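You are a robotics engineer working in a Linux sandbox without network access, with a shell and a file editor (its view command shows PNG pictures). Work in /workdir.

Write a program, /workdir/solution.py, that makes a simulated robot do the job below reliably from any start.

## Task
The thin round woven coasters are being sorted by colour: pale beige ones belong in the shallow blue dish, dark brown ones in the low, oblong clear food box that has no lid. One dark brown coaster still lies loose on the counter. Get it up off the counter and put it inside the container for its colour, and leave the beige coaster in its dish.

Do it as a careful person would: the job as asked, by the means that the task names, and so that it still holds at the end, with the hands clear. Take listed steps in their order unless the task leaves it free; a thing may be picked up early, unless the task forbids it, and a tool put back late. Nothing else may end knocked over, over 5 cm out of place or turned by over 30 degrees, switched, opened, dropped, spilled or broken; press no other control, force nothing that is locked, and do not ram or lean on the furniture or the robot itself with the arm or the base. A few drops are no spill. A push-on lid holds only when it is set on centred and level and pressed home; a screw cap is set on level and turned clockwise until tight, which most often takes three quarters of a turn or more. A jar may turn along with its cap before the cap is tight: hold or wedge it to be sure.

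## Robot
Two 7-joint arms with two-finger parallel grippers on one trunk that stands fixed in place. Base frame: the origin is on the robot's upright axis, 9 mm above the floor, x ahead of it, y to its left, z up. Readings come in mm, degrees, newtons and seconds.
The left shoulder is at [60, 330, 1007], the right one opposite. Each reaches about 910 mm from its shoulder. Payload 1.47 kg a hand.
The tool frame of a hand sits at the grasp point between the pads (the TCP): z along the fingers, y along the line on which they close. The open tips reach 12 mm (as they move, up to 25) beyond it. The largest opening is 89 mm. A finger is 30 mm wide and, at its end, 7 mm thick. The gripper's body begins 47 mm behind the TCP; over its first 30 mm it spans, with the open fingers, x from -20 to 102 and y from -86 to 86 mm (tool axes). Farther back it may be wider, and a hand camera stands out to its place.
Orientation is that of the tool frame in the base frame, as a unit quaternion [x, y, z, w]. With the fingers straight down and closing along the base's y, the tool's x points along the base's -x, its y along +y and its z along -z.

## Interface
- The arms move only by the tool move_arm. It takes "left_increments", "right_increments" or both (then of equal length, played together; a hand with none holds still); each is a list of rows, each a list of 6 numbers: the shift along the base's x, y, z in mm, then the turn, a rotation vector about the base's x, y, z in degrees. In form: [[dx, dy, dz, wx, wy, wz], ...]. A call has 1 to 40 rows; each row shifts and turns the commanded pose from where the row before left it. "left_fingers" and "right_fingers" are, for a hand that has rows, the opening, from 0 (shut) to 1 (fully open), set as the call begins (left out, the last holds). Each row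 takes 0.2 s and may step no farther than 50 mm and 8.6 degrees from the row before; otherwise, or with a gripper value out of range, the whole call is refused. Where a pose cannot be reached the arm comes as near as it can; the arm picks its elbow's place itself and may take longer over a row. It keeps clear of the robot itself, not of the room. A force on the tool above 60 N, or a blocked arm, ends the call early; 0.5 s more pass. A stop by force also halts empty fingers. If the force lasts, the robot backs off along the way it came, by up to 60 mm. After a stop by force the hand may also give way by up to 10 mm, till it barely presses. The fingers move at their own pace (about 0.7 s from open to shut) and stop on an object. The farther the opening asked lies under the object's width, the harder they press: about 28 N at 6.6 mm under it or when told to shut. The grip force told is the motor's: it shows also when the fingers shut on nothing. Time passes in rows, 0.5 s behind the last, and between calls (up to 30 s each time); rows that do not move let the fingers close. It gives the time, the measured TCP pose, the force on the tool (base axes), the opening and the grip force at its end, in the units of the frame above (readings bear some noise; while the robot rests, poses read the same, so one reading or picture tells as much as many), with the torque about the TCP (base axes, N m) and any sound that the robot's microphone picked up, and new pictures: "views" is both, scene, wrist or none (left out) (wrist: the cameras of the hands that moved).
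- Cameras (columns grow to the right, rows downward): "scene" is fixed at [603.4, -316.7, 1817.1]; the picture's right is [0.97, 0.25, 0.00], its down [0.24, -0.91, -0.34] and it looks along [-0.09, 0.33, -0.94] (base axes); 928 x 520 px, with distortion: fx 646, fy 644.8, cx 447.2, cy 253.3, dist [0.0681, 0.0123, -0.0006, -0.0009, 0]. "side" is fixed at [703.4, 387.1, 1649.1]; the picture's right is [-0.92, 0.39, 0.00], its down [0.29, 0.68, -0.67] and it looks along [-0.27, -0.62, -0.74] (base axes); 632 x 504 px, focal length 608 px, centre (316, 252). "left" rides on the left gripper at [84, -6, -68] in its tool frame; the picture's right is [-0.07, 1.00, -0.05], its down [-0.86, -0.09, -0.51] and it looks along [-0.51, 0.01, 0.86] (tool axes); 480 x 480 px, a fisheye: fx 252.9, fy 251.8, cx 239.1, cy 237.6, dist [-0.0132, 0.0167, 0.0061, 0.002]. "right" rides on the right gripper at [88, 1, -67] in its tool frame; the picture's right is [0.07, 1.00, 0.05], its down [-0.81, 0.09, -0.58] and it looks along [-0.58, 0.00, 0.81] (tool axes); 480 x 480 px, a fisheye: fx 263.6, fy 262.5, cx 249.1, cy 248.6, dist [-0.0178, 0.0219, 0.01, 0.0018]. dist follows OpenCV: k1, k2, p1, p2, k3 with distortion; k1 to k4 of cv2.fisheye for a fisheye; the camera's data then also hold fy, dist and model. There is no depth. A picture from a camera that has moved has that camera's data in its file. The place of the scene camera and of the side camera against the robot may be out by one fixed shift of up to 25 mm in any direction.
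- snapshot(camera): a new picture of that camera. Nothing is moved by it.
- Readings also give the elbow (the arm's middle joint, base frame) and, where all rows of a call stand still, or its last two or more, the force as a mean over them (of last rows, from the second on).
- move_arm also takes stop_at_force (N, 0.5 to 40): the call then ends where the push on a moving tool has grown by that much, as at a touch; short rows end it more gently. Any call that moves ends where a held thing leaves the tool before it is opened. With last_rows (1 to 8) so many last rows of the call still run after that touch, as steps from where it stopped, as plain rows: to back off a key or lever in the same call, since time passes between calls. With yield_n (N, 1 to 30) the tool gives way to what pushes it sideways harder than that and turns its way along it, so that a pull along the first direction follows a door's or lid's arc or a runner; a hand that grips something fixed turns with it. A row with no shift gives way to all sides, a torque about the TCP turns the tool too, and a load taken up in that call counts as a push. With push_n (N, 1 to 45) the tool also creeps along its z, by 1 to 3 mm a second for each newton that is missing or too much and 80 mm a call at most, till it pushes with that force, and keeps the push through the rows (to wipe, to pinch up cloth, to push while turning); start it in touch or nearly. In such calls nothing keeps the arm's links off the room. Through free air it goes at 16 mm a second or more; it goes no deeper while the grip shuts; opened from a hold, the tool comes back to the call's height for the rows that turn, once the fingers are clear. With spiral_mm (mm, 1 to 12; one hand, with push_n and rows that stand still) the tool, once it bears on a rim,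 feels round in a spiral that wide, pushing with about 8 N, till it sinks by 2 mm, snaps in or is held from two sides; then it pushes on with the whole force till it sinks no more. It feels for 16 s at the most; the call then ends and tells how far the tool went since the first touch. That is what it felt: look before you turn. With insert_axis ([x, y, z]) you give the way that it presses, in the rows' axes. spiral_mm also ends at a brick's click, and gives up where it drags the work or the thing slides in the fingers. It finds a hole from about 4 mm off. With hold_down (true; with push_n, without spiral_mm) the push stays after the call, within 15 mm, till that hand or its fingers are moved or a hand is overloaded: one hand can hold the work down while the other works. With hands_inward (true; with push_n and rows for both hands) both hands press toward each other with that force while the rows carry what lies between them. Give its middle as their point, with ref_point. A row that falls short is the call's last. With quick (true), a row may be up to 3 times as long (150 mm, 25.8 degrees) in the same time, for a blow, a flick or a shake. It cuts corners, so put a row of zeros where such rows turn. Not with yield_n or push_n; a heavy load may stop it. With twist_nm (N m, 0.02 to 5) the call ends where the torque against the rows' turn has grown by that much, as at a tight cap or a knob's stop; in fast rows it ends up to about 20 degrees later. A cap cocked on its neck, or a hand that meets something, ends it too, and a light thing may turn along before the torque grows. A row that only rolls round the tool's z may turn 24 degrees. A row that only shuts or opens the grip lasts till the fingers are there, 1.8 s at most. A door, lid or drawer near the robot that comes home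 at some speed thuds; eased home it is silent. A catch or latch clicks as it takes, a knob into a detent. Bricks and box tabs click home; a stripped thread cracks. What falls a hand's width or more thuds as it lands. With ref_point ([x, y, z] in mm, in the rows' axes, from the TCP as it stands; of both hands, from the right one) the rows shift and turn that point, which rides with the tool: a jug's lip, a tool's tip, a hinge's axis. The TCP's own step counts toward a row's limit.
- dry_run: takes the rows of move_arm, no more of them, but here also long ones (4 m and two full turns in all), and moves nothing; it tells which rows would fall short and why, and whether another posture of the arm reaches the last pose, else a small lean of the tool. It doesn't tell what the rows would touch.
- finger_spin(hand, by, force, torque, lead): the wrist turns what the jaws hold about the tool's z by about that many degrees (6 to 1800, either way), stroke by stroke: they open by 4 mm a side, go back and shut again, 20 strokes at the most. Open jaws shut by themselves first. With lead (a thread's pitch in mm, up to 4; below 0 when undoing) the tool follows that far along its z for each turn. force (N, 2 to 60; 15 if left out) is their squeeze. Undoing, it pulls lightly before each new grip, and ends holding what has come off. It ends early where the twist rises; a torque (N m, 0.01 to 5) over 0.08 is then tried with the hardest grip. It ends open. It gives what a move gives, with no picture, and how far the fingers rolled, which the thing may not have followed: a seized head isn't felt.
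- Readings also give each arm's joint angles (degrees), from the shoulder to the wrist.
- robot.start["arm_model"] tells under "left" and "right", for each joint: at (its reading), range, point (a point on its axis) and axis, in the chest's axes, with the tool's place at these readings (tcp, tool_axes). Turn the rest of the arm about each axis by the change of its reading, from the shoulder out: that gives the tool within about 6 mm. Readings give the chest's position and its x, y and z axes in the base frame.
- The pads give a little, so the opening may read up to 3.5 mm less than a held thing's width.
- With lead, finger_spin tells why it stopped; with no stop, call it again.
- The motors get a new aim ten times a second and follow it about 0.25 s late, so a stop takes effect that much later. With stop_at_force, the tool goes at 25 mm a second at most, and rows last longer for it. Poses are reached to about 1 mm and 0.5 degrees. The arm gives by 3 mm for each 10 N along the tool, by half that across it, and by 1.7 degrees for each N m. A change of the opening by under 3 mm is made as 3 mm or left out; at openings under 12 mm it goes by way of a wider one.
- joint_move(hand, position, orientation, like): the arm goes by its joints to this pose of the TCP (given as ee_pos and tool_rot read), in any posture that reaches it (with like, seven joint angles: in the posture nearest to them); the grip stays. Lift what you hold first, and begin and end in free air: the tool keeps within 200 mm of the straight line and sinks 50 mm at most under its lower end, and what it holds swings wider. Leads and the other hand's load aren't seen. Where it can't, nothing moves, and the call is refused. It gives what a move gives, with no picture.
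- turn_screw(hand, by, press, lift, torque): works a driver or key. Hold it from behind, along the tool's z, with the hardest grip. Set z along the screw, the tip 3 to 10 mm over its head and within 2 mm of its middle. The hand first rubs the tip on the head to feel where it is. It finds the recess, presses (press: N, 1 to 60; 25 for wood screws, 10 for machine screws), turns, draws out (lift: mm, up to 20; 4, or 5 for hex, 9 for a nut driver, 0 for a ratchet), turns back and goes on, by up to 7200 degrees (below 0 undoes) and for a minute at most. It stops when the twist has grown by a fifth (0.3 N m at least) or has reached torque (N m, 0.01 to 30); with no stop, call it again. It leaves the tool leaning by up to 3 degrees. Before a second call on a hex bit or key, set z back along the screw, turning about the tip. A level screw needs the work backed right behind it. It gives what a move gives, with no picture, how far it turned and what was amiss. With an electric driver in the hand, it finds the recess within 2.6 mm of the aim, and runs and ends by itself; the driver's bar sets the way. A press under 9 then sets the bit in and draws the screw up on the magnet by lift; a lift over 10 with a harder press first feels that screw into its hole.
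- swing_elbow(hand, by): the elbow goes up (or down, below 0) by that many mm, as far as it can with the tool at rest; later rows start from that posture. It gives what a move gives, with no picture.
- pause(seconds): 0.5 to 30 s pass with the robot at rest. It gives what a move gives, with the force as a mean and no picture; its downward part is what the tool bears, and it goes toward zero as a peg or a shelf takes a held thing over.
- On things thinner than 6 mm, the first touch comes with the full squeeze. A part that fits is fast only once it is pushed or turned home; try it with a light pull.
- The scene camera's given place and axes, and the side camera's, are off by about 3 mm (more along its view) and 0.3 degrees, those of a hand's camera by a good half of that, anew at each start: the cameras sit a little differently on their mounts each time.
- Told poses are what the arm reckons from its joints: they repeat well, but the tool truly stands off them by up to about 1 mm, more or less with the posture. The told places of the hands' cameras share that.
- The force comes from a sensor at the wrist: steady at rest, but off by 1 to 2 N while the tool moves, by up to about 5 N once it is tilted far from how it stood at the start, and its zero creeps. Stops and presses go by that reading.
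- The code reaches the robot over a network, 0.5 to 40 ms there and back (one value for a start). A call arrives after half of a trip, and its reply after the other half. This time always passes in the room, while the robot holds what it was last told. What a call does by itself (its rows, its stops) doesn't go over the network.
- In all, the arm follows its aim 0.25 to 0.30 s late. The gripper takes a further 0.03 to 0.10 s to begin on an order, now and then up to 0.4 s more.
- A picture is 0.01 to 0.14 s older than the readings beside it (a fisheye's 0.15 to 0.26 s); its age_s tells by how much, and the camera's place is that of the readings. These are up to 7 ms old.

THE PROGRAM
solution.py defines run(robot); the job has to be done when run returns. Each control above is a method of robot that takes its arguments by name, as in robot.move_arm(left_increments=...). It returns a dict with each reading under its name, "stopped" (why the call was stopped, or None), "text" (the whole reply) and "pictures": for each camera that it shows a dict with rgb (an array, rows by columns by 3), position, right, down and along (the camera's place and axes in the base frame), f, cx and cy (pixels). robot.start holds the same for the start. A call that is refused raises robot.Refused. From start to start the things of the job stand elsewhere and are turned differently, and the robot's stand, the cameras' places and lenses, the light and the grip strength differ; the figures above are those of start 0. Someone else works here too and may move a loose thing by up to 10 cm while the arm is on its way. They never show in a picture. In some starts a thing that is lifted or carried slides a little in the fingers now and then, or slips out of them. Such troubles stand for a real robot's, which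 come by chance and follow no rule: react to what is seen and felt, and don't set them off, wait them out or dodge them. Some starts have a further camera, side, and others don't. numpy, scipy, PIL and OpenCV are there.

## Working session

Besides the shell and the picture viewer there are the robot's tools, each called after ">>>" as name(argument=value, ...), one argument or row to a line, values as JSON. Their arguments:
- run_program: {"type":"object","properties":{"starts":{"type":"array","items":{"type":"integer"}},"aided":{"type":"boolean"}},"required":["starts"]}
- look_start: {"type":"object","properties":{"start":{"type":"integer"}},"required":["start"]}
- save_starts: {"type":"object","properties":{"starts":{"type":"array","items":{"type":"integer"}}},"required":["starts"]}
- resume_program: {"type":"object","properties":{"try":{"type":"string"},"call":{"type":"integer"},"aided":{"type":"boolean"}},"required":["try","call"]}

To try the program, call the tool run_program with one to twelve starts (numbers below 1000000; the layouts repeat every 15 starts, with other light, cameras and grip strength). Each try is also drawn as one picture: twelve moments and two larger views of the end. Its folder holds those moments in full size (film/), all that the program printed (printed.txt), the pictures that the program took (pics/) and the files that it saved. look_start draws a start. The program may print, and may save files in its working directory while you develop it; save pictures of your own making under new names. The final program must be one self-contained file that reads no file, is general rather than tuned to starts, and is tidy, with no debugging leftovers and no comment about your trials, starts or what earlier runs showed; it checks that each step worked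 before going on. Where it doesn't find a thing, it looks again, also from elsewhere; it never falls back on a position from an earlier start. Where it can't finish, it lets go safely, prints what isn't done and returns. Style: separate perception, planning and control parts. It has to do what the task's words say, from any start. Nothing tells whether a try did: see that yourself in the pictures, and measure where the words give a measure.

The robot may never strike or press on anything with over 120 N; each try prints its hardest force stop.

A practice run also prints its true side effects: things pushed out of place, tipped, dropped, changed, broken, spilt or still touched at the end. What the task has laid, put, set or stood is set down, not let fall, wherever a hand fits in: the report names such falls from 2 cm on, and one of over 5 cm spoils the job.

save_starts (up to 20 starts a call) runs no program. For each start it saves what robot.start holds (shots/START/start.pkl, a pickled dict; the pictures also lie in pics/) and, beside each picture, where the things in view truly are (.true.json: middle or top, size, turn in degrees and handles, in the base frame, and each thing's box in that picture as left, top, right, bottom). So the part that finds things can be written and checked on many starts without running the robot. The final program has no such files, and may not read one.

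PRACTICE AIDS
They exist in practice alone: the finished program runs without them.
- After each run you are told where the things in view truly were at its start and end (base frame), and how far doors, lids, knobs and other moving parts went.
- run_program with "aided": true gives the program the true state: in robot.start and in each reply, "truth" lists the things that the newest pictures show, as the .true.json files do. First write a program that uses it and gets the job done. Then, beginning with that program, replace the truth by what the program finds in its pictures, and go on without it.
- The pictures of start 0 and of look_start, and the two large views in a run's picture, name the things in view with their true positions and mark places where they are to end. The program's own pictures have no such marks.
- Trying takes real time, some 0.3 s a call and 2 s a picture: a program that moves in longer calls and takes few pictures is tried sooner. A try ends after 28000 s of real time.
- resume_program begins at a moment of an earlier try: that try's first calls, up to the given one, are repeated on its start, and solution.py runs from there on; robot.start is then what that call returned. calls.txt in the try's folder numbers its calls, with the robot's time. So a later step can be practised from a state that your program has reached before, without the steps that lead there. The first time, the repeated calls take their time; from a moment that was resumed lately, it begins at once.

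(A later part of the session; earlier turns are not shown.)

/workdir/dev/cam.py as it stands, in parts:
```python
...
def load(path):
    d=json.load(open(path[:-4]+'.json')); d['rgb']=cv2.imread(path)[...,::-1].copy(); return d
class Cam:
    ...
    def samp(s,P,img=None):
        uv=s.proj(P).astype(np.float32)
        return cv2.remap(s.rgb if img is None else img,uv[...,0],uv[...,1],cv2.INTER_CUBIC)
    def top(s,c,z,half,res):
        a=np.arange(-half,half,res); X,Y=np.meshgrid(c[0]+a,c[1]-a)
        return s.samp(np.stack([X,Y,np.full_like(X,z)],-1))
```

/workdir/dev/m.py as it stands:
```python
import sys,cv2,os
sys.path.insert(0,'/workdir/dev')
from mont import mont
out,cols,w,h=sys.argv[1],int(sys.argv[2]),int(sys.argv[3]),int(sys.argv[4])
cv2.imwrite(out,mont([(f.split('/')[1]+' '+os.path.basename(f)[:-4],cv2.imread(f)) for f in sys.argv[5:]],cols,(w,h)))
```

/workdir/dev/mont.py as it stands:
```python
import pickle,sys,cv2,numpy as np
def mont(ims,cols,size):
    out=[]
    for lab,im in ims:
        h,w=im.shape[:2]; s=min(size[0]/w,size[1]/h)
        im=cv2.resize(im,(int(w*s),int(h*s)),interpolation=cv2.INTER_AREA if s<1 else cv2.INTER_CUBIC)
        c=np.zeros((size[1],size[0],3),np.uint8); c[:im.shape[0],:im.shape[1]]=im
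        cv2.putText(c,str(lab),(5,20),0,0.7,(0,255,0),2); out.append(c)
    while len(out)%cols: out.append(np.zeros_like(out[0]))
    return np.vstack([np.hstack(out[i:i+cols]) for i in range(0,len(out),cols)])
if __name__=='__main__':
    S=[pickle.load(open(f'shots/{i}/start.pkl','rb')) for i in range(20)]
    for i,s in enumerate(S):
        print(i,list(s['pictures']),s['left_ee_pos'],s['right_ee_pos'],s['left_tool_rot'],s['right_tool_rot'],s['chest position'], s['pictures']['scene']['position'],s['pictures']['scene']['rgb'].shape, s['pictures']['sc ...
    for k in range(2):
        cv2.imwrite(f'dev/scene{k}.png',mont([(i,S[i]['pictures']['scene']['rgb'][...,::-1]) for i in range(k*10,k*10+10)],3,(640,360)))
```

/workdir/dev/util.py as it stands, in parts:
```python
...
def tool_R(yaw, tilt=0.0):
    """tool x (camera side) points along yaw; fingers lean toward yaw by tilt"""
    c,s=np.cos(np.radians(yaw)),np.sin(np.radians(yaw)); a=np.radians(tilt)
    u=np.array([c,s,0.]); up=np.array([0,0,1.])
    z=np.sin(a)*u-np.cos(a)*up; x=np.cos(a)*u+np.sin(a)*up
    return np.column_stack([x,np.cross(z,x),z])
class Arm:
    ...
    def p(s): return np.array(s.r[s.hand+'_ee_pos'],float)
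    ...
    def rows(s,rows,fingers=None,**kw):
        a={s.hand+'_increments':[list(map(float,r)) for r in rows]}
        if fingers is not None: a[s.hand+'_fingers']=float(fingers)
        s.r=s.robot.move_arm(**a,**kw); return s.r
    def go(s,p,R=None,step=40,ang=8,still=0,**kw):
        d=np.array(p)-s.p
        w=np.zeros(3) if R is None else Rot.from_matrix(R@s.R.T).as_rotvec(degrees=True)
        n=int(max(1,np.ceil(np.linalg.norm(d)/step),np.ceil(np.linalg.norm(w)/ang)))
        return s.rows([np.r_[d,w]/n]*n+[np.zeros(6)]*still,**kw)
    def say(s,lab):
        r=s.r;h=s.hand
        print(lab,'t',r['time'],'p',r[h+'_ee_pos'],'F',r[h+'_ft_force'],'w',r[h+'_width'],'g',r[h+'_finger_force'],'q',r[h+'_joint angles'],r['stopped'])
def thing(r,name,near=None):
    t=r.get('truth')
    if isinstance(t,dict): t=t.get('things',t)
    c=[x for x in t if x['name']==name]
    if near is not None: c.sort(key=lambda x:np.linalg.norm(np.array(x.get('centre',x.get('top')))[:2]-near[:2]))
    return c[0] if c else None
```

```bash
cd /workdir; cat > dev/t2.py <<'E'
import sys; sys.path.insert(0,'dev')
from cam import *; from mont import mont
import pickle
ims=[]
for i in range(15):
    s=pickle.load(open(f'shots/{i}/start.pkl','rb')); T=json.load(open(f'shots/{i}/pics/000_scene.true.json'))['things']
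    c=Cam(s['pictures']['scene']); z=T[0]['foot_top_z'][0]
    res=2.0; X,Y=np.meshgrid(np.arange(400,1150,res),np.arange(550,-450,-res))
    im=c.samp(np.stack([X,Y,np.full_like(X,z)],-1))[...,::-1].copy()
    px=lambda p:(int((p[0]-400)/res),int((550-p[1])/res))
    cv2.circle(im,px(T[0]['centre']),int(45/res),(0,255,0),1)
    b=T[1]; a=np.radians(b['yaw']); u=np.array([np.cos(a),np.sin(a)]); v=np.array([-u[1],u[0]])
    cv2.polylines(im,[np.array([px(np.array(b['top'][:2])+80*p*u+55*q*v) for p,q in[(1,1),(1,-1),(-1,-1),(-1,1)]])],True,(0,255,0),1)
    cv2.circle(im,px((60,330)),int(700/res),(255,0,0),1); cv2.circle(im,px((60,-330)),int(700/res),(0,0,255),1)
    ims.append((i,im))
cv2.imwrite('dev/v.png',mont(ims,5,(375,500)))
E
python3 dev/t2.py
```

```text
(no output)
```

View /workdir/dev/v.png

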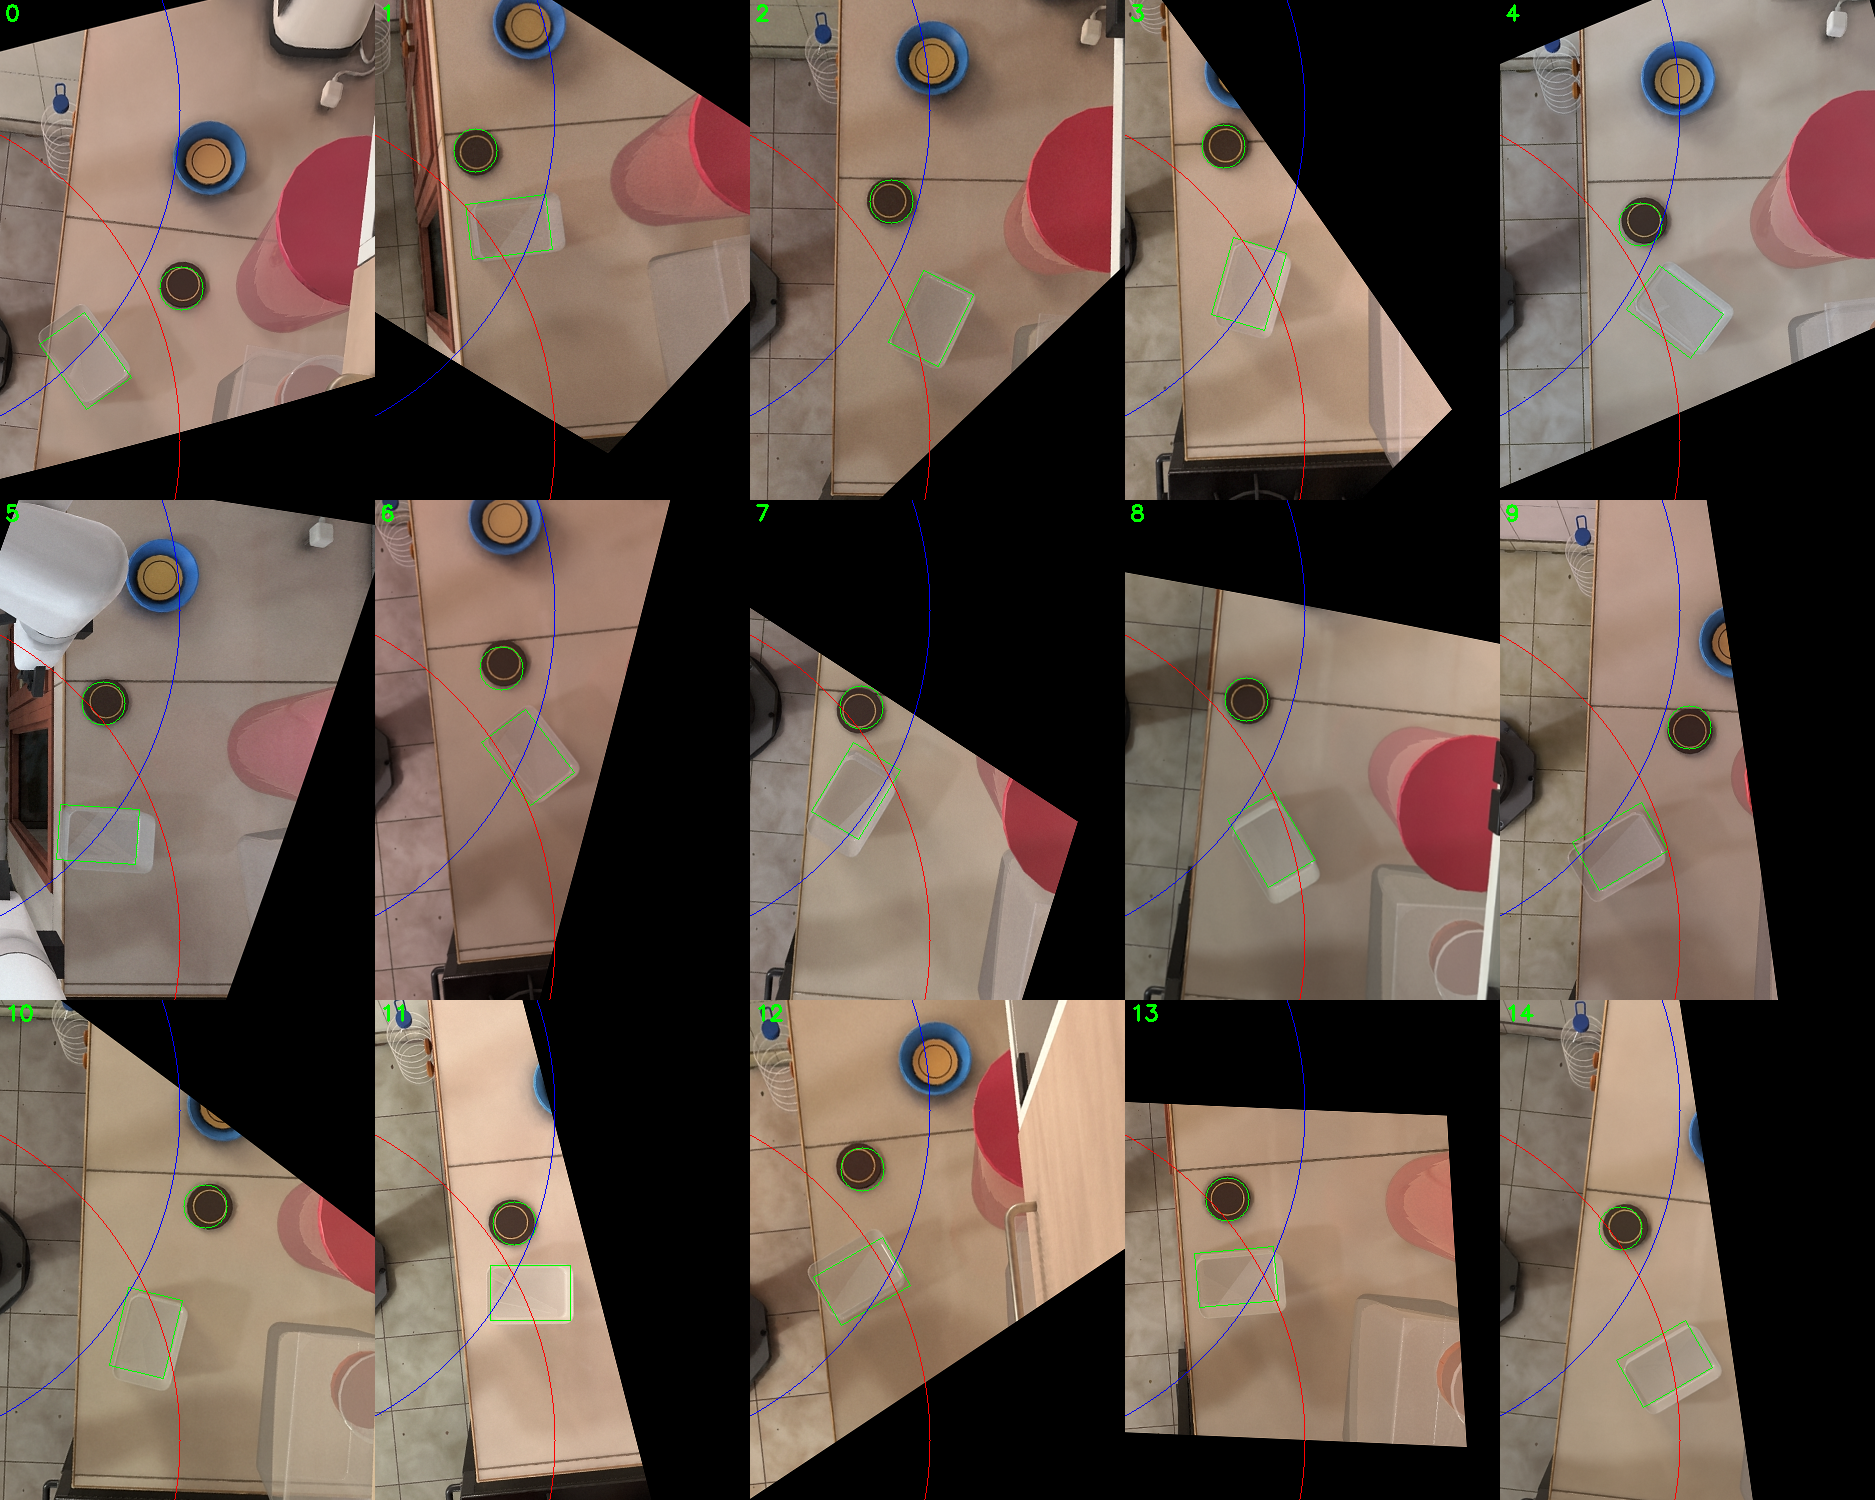

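```bash
cd /workdir; cat dev/util.py > solution.py; cat >> solution.py <<'E'
def run(robot):
    A=Arm(robot,'right')
    c=thing(robot.start,'woven coaster'); z0=c['foot_top_z'][0]
    def box():
        b=thing(A.r,'foodbox'); return np.array(b['top']), b['yaw']
    B,yaw=box(); yaw=(yaw+90+90)%180-90
    R=tool_R(yaw)
    A.go([500,-150,1150],tool_R(100)); A.say('a')
    A.go(B+[0,0,200]-40*R[:,0],R,views='both'); A.say('above')
    A.go(B+[0,0,130]-40*R[:,0],R,views='both')
    A.go(B+[0,0,90],R,views='both')
    B,_=box()
    A.go(B+[0,0,40],R)
    A.go(B+[0,0,0],R,step=2,stop_at_force=2,views='both'); print('tip over floor',A.p[2]-12-B[2],box(),B); A.say('t')
    for h in [40,30,20,15,10,5,2]:
      out=[]
      for sg in (1,-1):
        B,y=box(); R=tool_R((y+180)%180-90)
        A.go(B+[0,0,12+h],R,step=8,still=1,views='wrist')
        B,y=box()
        A.go(B+[0,0,12+h]+sg*30*R[:,1],R,step=5,still=1,views='wrist')
        B2,y2=box(); out.append((round(float((A.p-B2)@R[:,1]),1),y2-y,round(A.p[2]-12-B[2],1),thing(A.r,'food box') and thing(A.r,'food box')['tilt']))
      print('h',h,'clear y',out)
    for h in [30,15,5]:
      out=[]
      for sg in (1,-1):
        B,y=box(); R=tool_R((y+180)%180-90)
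        A.go(B+[0,0,12+h],R,step=8,still=1,views='wrist')
        B,y=box()
        A.go(B+[0,0,12+h]+(sg*45-(10 if sg>0 else 0))*R[:,0],R,step=5,still=1,views='wrist')
        B2,y2=box(); out.append((round(float((A.p-B2)@R[:,0]),1),y2-y,round(A.p[2]-12-B[2],1),A.F))
      print('h',h,'clear x',out)
    B,y=box(); A.go(B+[0,0,20]); A.go(B+[0,0,150])
E
```

```text
(no output)
```

>>> run_program(
  starts=[8],
  aided=true,
)

```text
start 8: the program ran to its end; ended at 86 s after 48 calls; force stops 0; side effects: none; picture: runs/006_start8/film.png
truly, at the start (base frame, mm): woven coaster middle [642.0, 152.0, 919.0], turned -29.0 degrees; foodbox top [693.0, -129.0, 920.0], turned -59.0 degrees; clothes brush middle [370.0, 962.0, 981.0], turned -14.0 degrees; food box middle [693.0, -129.0, 948.0], turned -59.0 degrees
truly, at the end (base frame, mm): woven coaster middle [642.0, 152.0, 919.0], turned -29.0 degrees; foodbox top [675.0, -138.0, 920.0], turned -60.0 degrees; food box middle [675.0, -138.0, 948.0], turned -60.0 degrees; annatto tub middle [976.0, -228.0, 1159.0], turned -93.0 degrees; tall plastic tub middle [970.0, 12.0, 1052.0], turned -50.0 degrees; annatto tub lid middle [976.0, -228.0, 1187.0], turned -93.0 degrees; tall tub lid middle [970.0, 12.0, 1192.0], turned -50.0 degrees; storage box lid middle [971.0, -322.0, 1130.0], turned -93.0 degrees; storage box middle [971.0, -322.0, 1021.0], turned -93.0 degrees; clothes brush middle [370.0, 962.0, 981.0], turned -14.0 degrees
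truly, parts that move: igniter button slides from 0 (shut) to 4 (open) mm: -0 at the start, -0 to -0 on the way, -0 at the end
a t 2.9 p [500.9, -150.0, 1148.9] F [0.4, -0.4, -0.1] w 88.8 g 0.1 q [51.7, 2.5, -30.5, 84.3, 1.2, 93.7, -78.8] None
above t 5.3 p [648.3, -150.2, 1122.0] F [0.3, -0.6, -0.1] w 88.8 g 0.1 q [25.0, 46.1, -31.3, 25.4, 23.6, 111.1, -23.8] None
tip over floor 0.39999999999997726 (array([ 693., -128.,  920.]), -59.0) [ 693. -129.  920.]
t t 12.3 p [693.4, -128.2, 932.4] F [0.3, -0.3, 0.3] w 88.8 g 0.2 q [36.6, 47.4, -34.7, 59.9, 25.1, 79.5, -24.3] stopped in row 17 (right hand): the force on the tool changed by as much as was asked; the commanded pose now lies on the row's line, as far along as the tool got
h 40 clear y [(18.5, 0.0, np.float64(39.7), 0), (-18.2, 0.0, np.float64(39.7), 0)]
h 30 clear y [(17.9, 0.0, np.float64(30.5), 0), (-17.3, 0.0, np.float64(30.2), 0)]
h 20 clear y [(17.9, 0.0, np.float64(20.4), 0), (-18.1, 0.0, np.float64(20.6), 0)]
h 15 clear y [(12.2, -1.0, np.float64(15.0), 0), (-13.4, 0.0, np.float64(15.4), 0)]
h 10 clear y [(7.9, -1.0, np.float64(10.1), 0), (-8.2, 1.0, np.float64(10.1), 0)]
h 5 clear y [(3.6, -1.0, np.float64(5.3), 0), (-3.9, 0.0, np.float64(5.3), 0)]
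h 2 clear y [(1.5, 0.0, np.float64(1.9), 0), (-1.5, 0.0, np.float64(2.0), 0)]
h 30 clear x [(23.3, 0.0, np.float64(30.0), array([ 0.3, -0.4,  0.3])), (-36.8, 0.0, np.float64(30.3), array([ 0.2, -0.5,  0. ]))]
h 15 clear x [(35.0, 0.0, np.float64(15.4), array([ 0.5, -0.2,  0.3])), (-36.1, 0.0, np.float64(14.6), array([ 0.2, -0.3,  0.1]))]
h 5 clear x [(34.7, 0.0, np.float64(5.7), array([ 0.2, -0.1,  0.1])), (-36.5, 0.0, np.float64(5.6), array([ 0.2, -0.2, -0.1]))]
```

```bash
cd /workdir; ls runs/006_start8/pics | head -30; P=runs/006_start8/pics; python3 dev/m.py dev/v.png 3 640 640 $(ls $P/*_right.png | sed -n 2,5p) $(ls $P/*_scene.png | sed -n '2p;5p')
```

```text
000_left.json
000_left.png
000_right.json
000_right.png
000_scene.json
000_scene.png
000_side.json
000_side.png
002_right.json
002_right.png
002_scene.json
002_scene.png
003_right.json
003_right.png
003_scene.json
003_scene.png
004_right.json
004_right.png
004_scene.json
004_scene.png
006_right.json
006_right.png
006_scene.json
006_scene.png
007_right.json
007_right.png
008_right.json
008_right.png
009_right.json
009_right.png
```

View /workdir/dev/v.png

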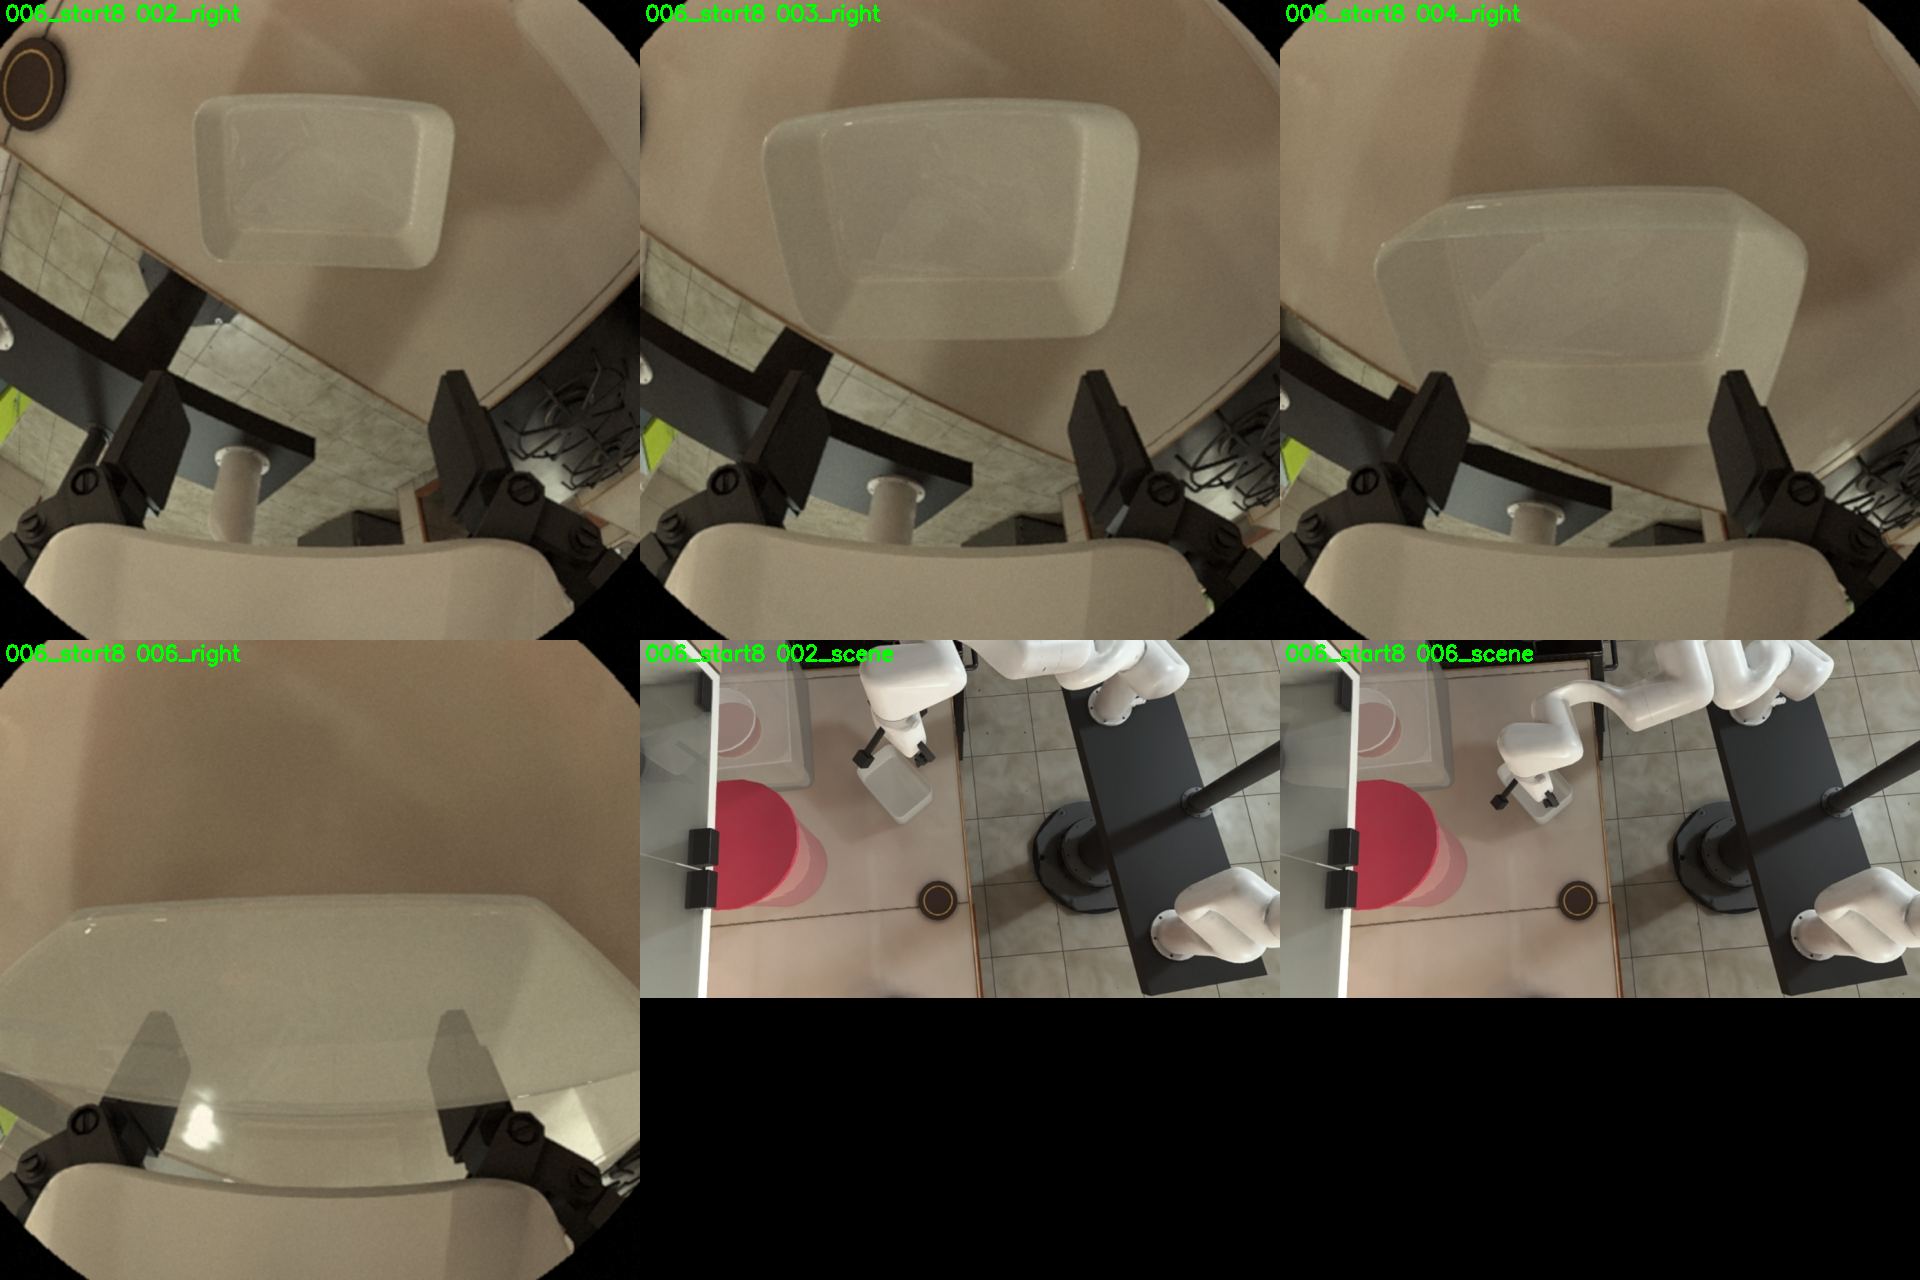

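```bash
cd /workdir; cat > dev/t3.py <<'E'
import sys; sys.path.insert(0,'dev')
from cam import *; from mont import mont
import pickle
ims=[]
for i in range(20):
    s=pickle.load(open(f'shots/{i}/start.pkl','rb')); T=json.load(open(f'shots/{i}/pics/000_scene.true.json'))['things']
    c=Cam(s['pictures']['scene']); z=T[0]['foot_top_z'][0]; b=T[1]
    im=c.top(b['top'],z+65,150,1.0)[...,::-1].copy()
    L=np.log(cv2.GaussianBlur(im.astype(np.float32),(0,0),1)+5)
    f=L[...,0]-L[...,2]; f=np.clip((f-np.median(f))*600+80,0,255).astype(np.uint8)
    ims+= [(i,im),('',cv2.cvtColor(f,cv2.COLOR_GRAY2BGR))]
cv2.imwrite('dev/v.png',mont(ims,8,(240,240)))
c=Cam(load('runs/006_start8/pics/002_right.png'))
a=np.radians(-59); u=np.array([np.cos(a),np.sin(a),0]); v=np.array([-u[1],u[0],0])
out=[]
for f,z in(('002',65),('004',0)):
    c=Cam(load(f'runs/006_start8/pics/{f}_right.png'))
    U,V=np.meshgrid(np.arange(-100,100,0.22),np.arange(-80,80,0.22))
    im=c.samp(np.array([693,-129,916+z])+U[...,None]*u+V[...,None]*v)[...,::-1].astype(np.float32)
    im=np.clip((im-im.mean((0,1)))*4+128,0,255).astype(np.uint8)
    cv2.rectangle(im,(int(20/.22),int(25/.22)),(int(180/.22),int(135/.22)),(0,255,0),1); out.append(im)
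cv2.imwrite('dev/v2.png',np.hstack(out))
E
python3 dev/t3.py
```

```text
(no output)
```

View /workdir/dev/v.png

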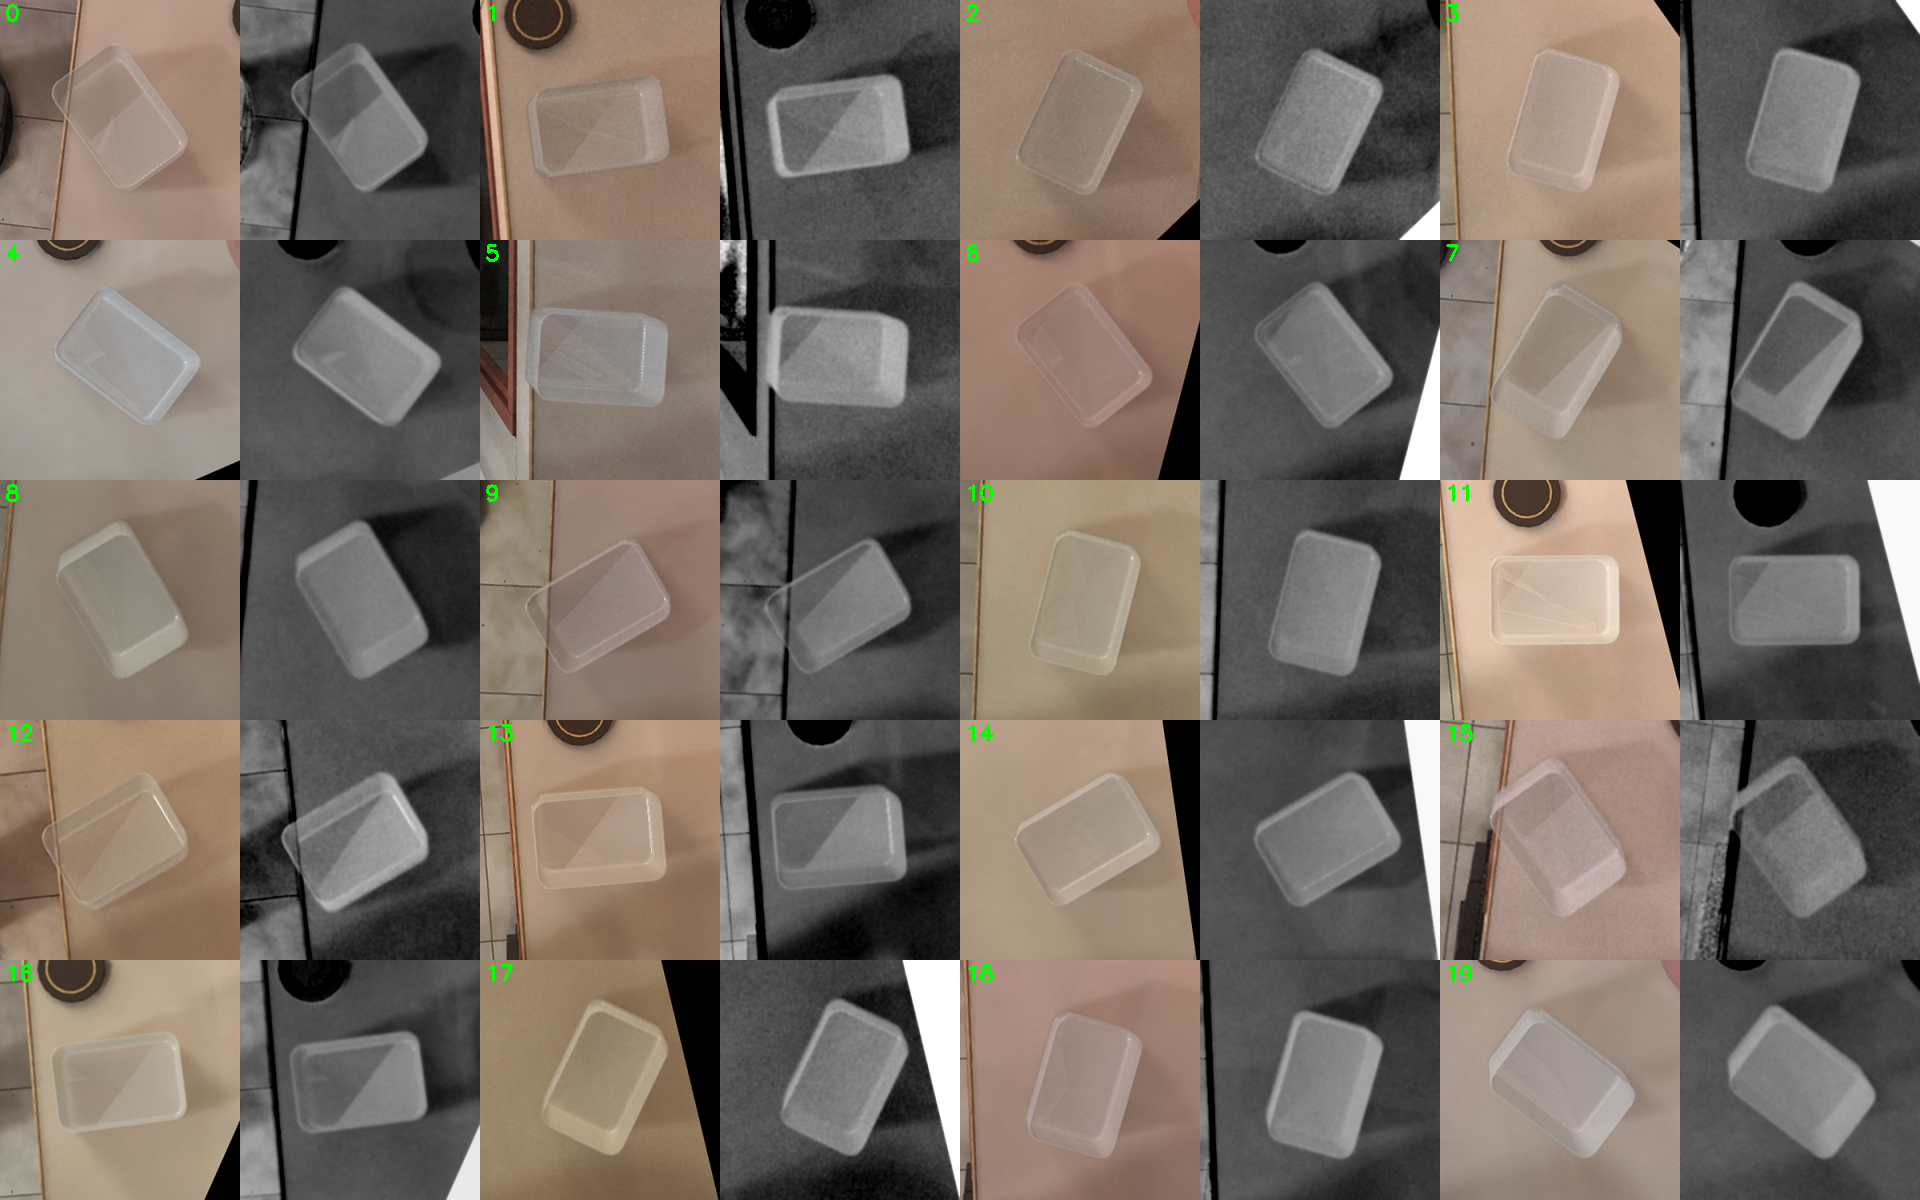

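View /workdir/dev/v2.png

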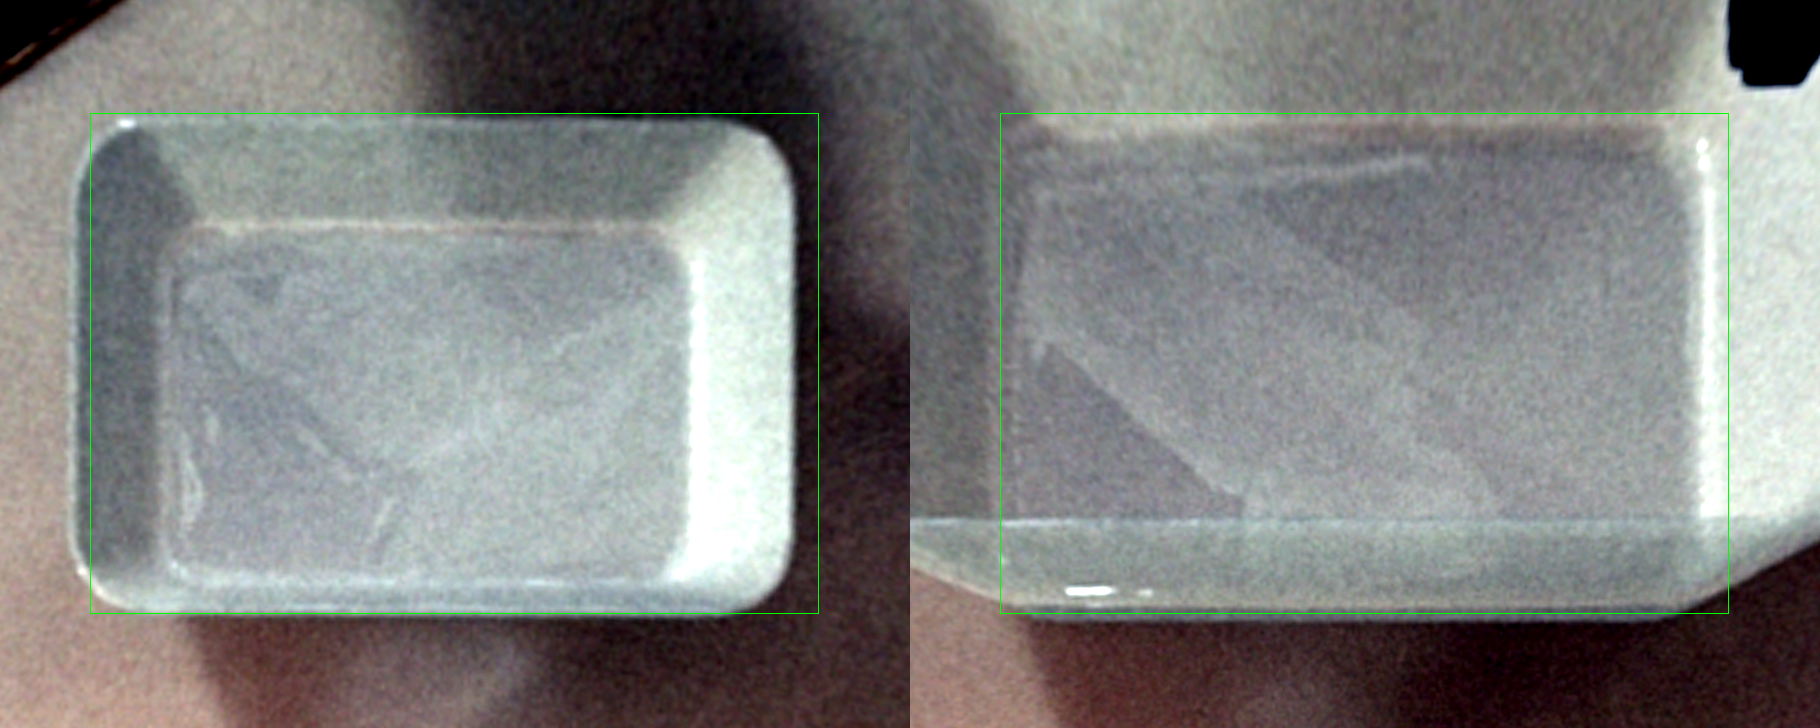

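```bash
cd /workdir; cat dev/util.py > solution.py; cat >> solution.py <<'E'
def run(robot):
    A=Arm(robot,'left')
    c=thing(robot.start,'woven coaster'); C=np.array(c['centre']); z0=c['foot_top_z'][0]
    seat=np.array([-15,0,12.])
    A.go([500,200,1130],tool_R(270))
    for tilt in [15,25,35,45,0]:
        yaw=np.degrees(np.arctan2(C[1]-330,C[0]-60))
        R=tool_R(yaw,tilt); u=tool_R(yaw)[:,0]
        def at(off,h): return np.r_[C[:2],z0+h]+off*u-R@seat
        for k in range(3):
            A.go(at(28,60),R,views='wrist',fingers=1)
            C=np.array(thing(A.r,'woven coaster',C)['centre'])
            A.go(at(28,10),R,still=1)
            A.go(at(28,-8),R,step=2,stop_at_force=3,views='wrist'); zt=(A.p+A.R@seat)[2]
            C2=np.array(thing(A.r,'woven coaster',C)['centre']); d=np.linalg.norm(C2-C); C=C2
            if d<3: break
            print('moved',d)
        print('tilt',tilt,'touch',round(zt-z0,1),A.r['left_joint angles'])
        A.rows([[0,0,1.0,0,0,0]]+[np.r_[-4*u,0,0,0]]*8+[[0]*6])
        A.rows([[0]*6]*3,fingers=0.88,views='wrist')
        def rep(l):
            c=thing(A.r,'woven coaster',A.p)
            print(' ',l,A.r['time'],'w',A.w,A.r['left_finger_force'],np.round(tool_R(yaw).T@(np.array(c['centre'])-A.p-A.R@seat),1).tolist(),c['tilt'],c['yaw'],c['centre'][2]-z0-3,A.F,(A.r['stopped'] or '')[:60])
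            return A.r['left_finger_force']>8
        ok=rep('grip')
        for l,d in [('up',[0,0,60]),('side',[0,-60,0]),('side',[0,60,0]),('down',[0,0,-52])]:
            if not ok: break
            A.rows([np.r_[np.array(d)/4,0,0,0]]*4,views='wrist'); ok=rep(l)
        A.rows([[0]*6]*3,fingers=1,views='wrist'); rep('open')
        A.rows([[0,0,20,0,0,0]]*2,fingers=1,views='wrist'); rep('away')
        C=np.array(thing(A.r,'woven coaster',A.p)['centre'])
    A.rows([[0,0,30,0,0,0]]*2,fingers=1)
E
```

```text
(no output)
```

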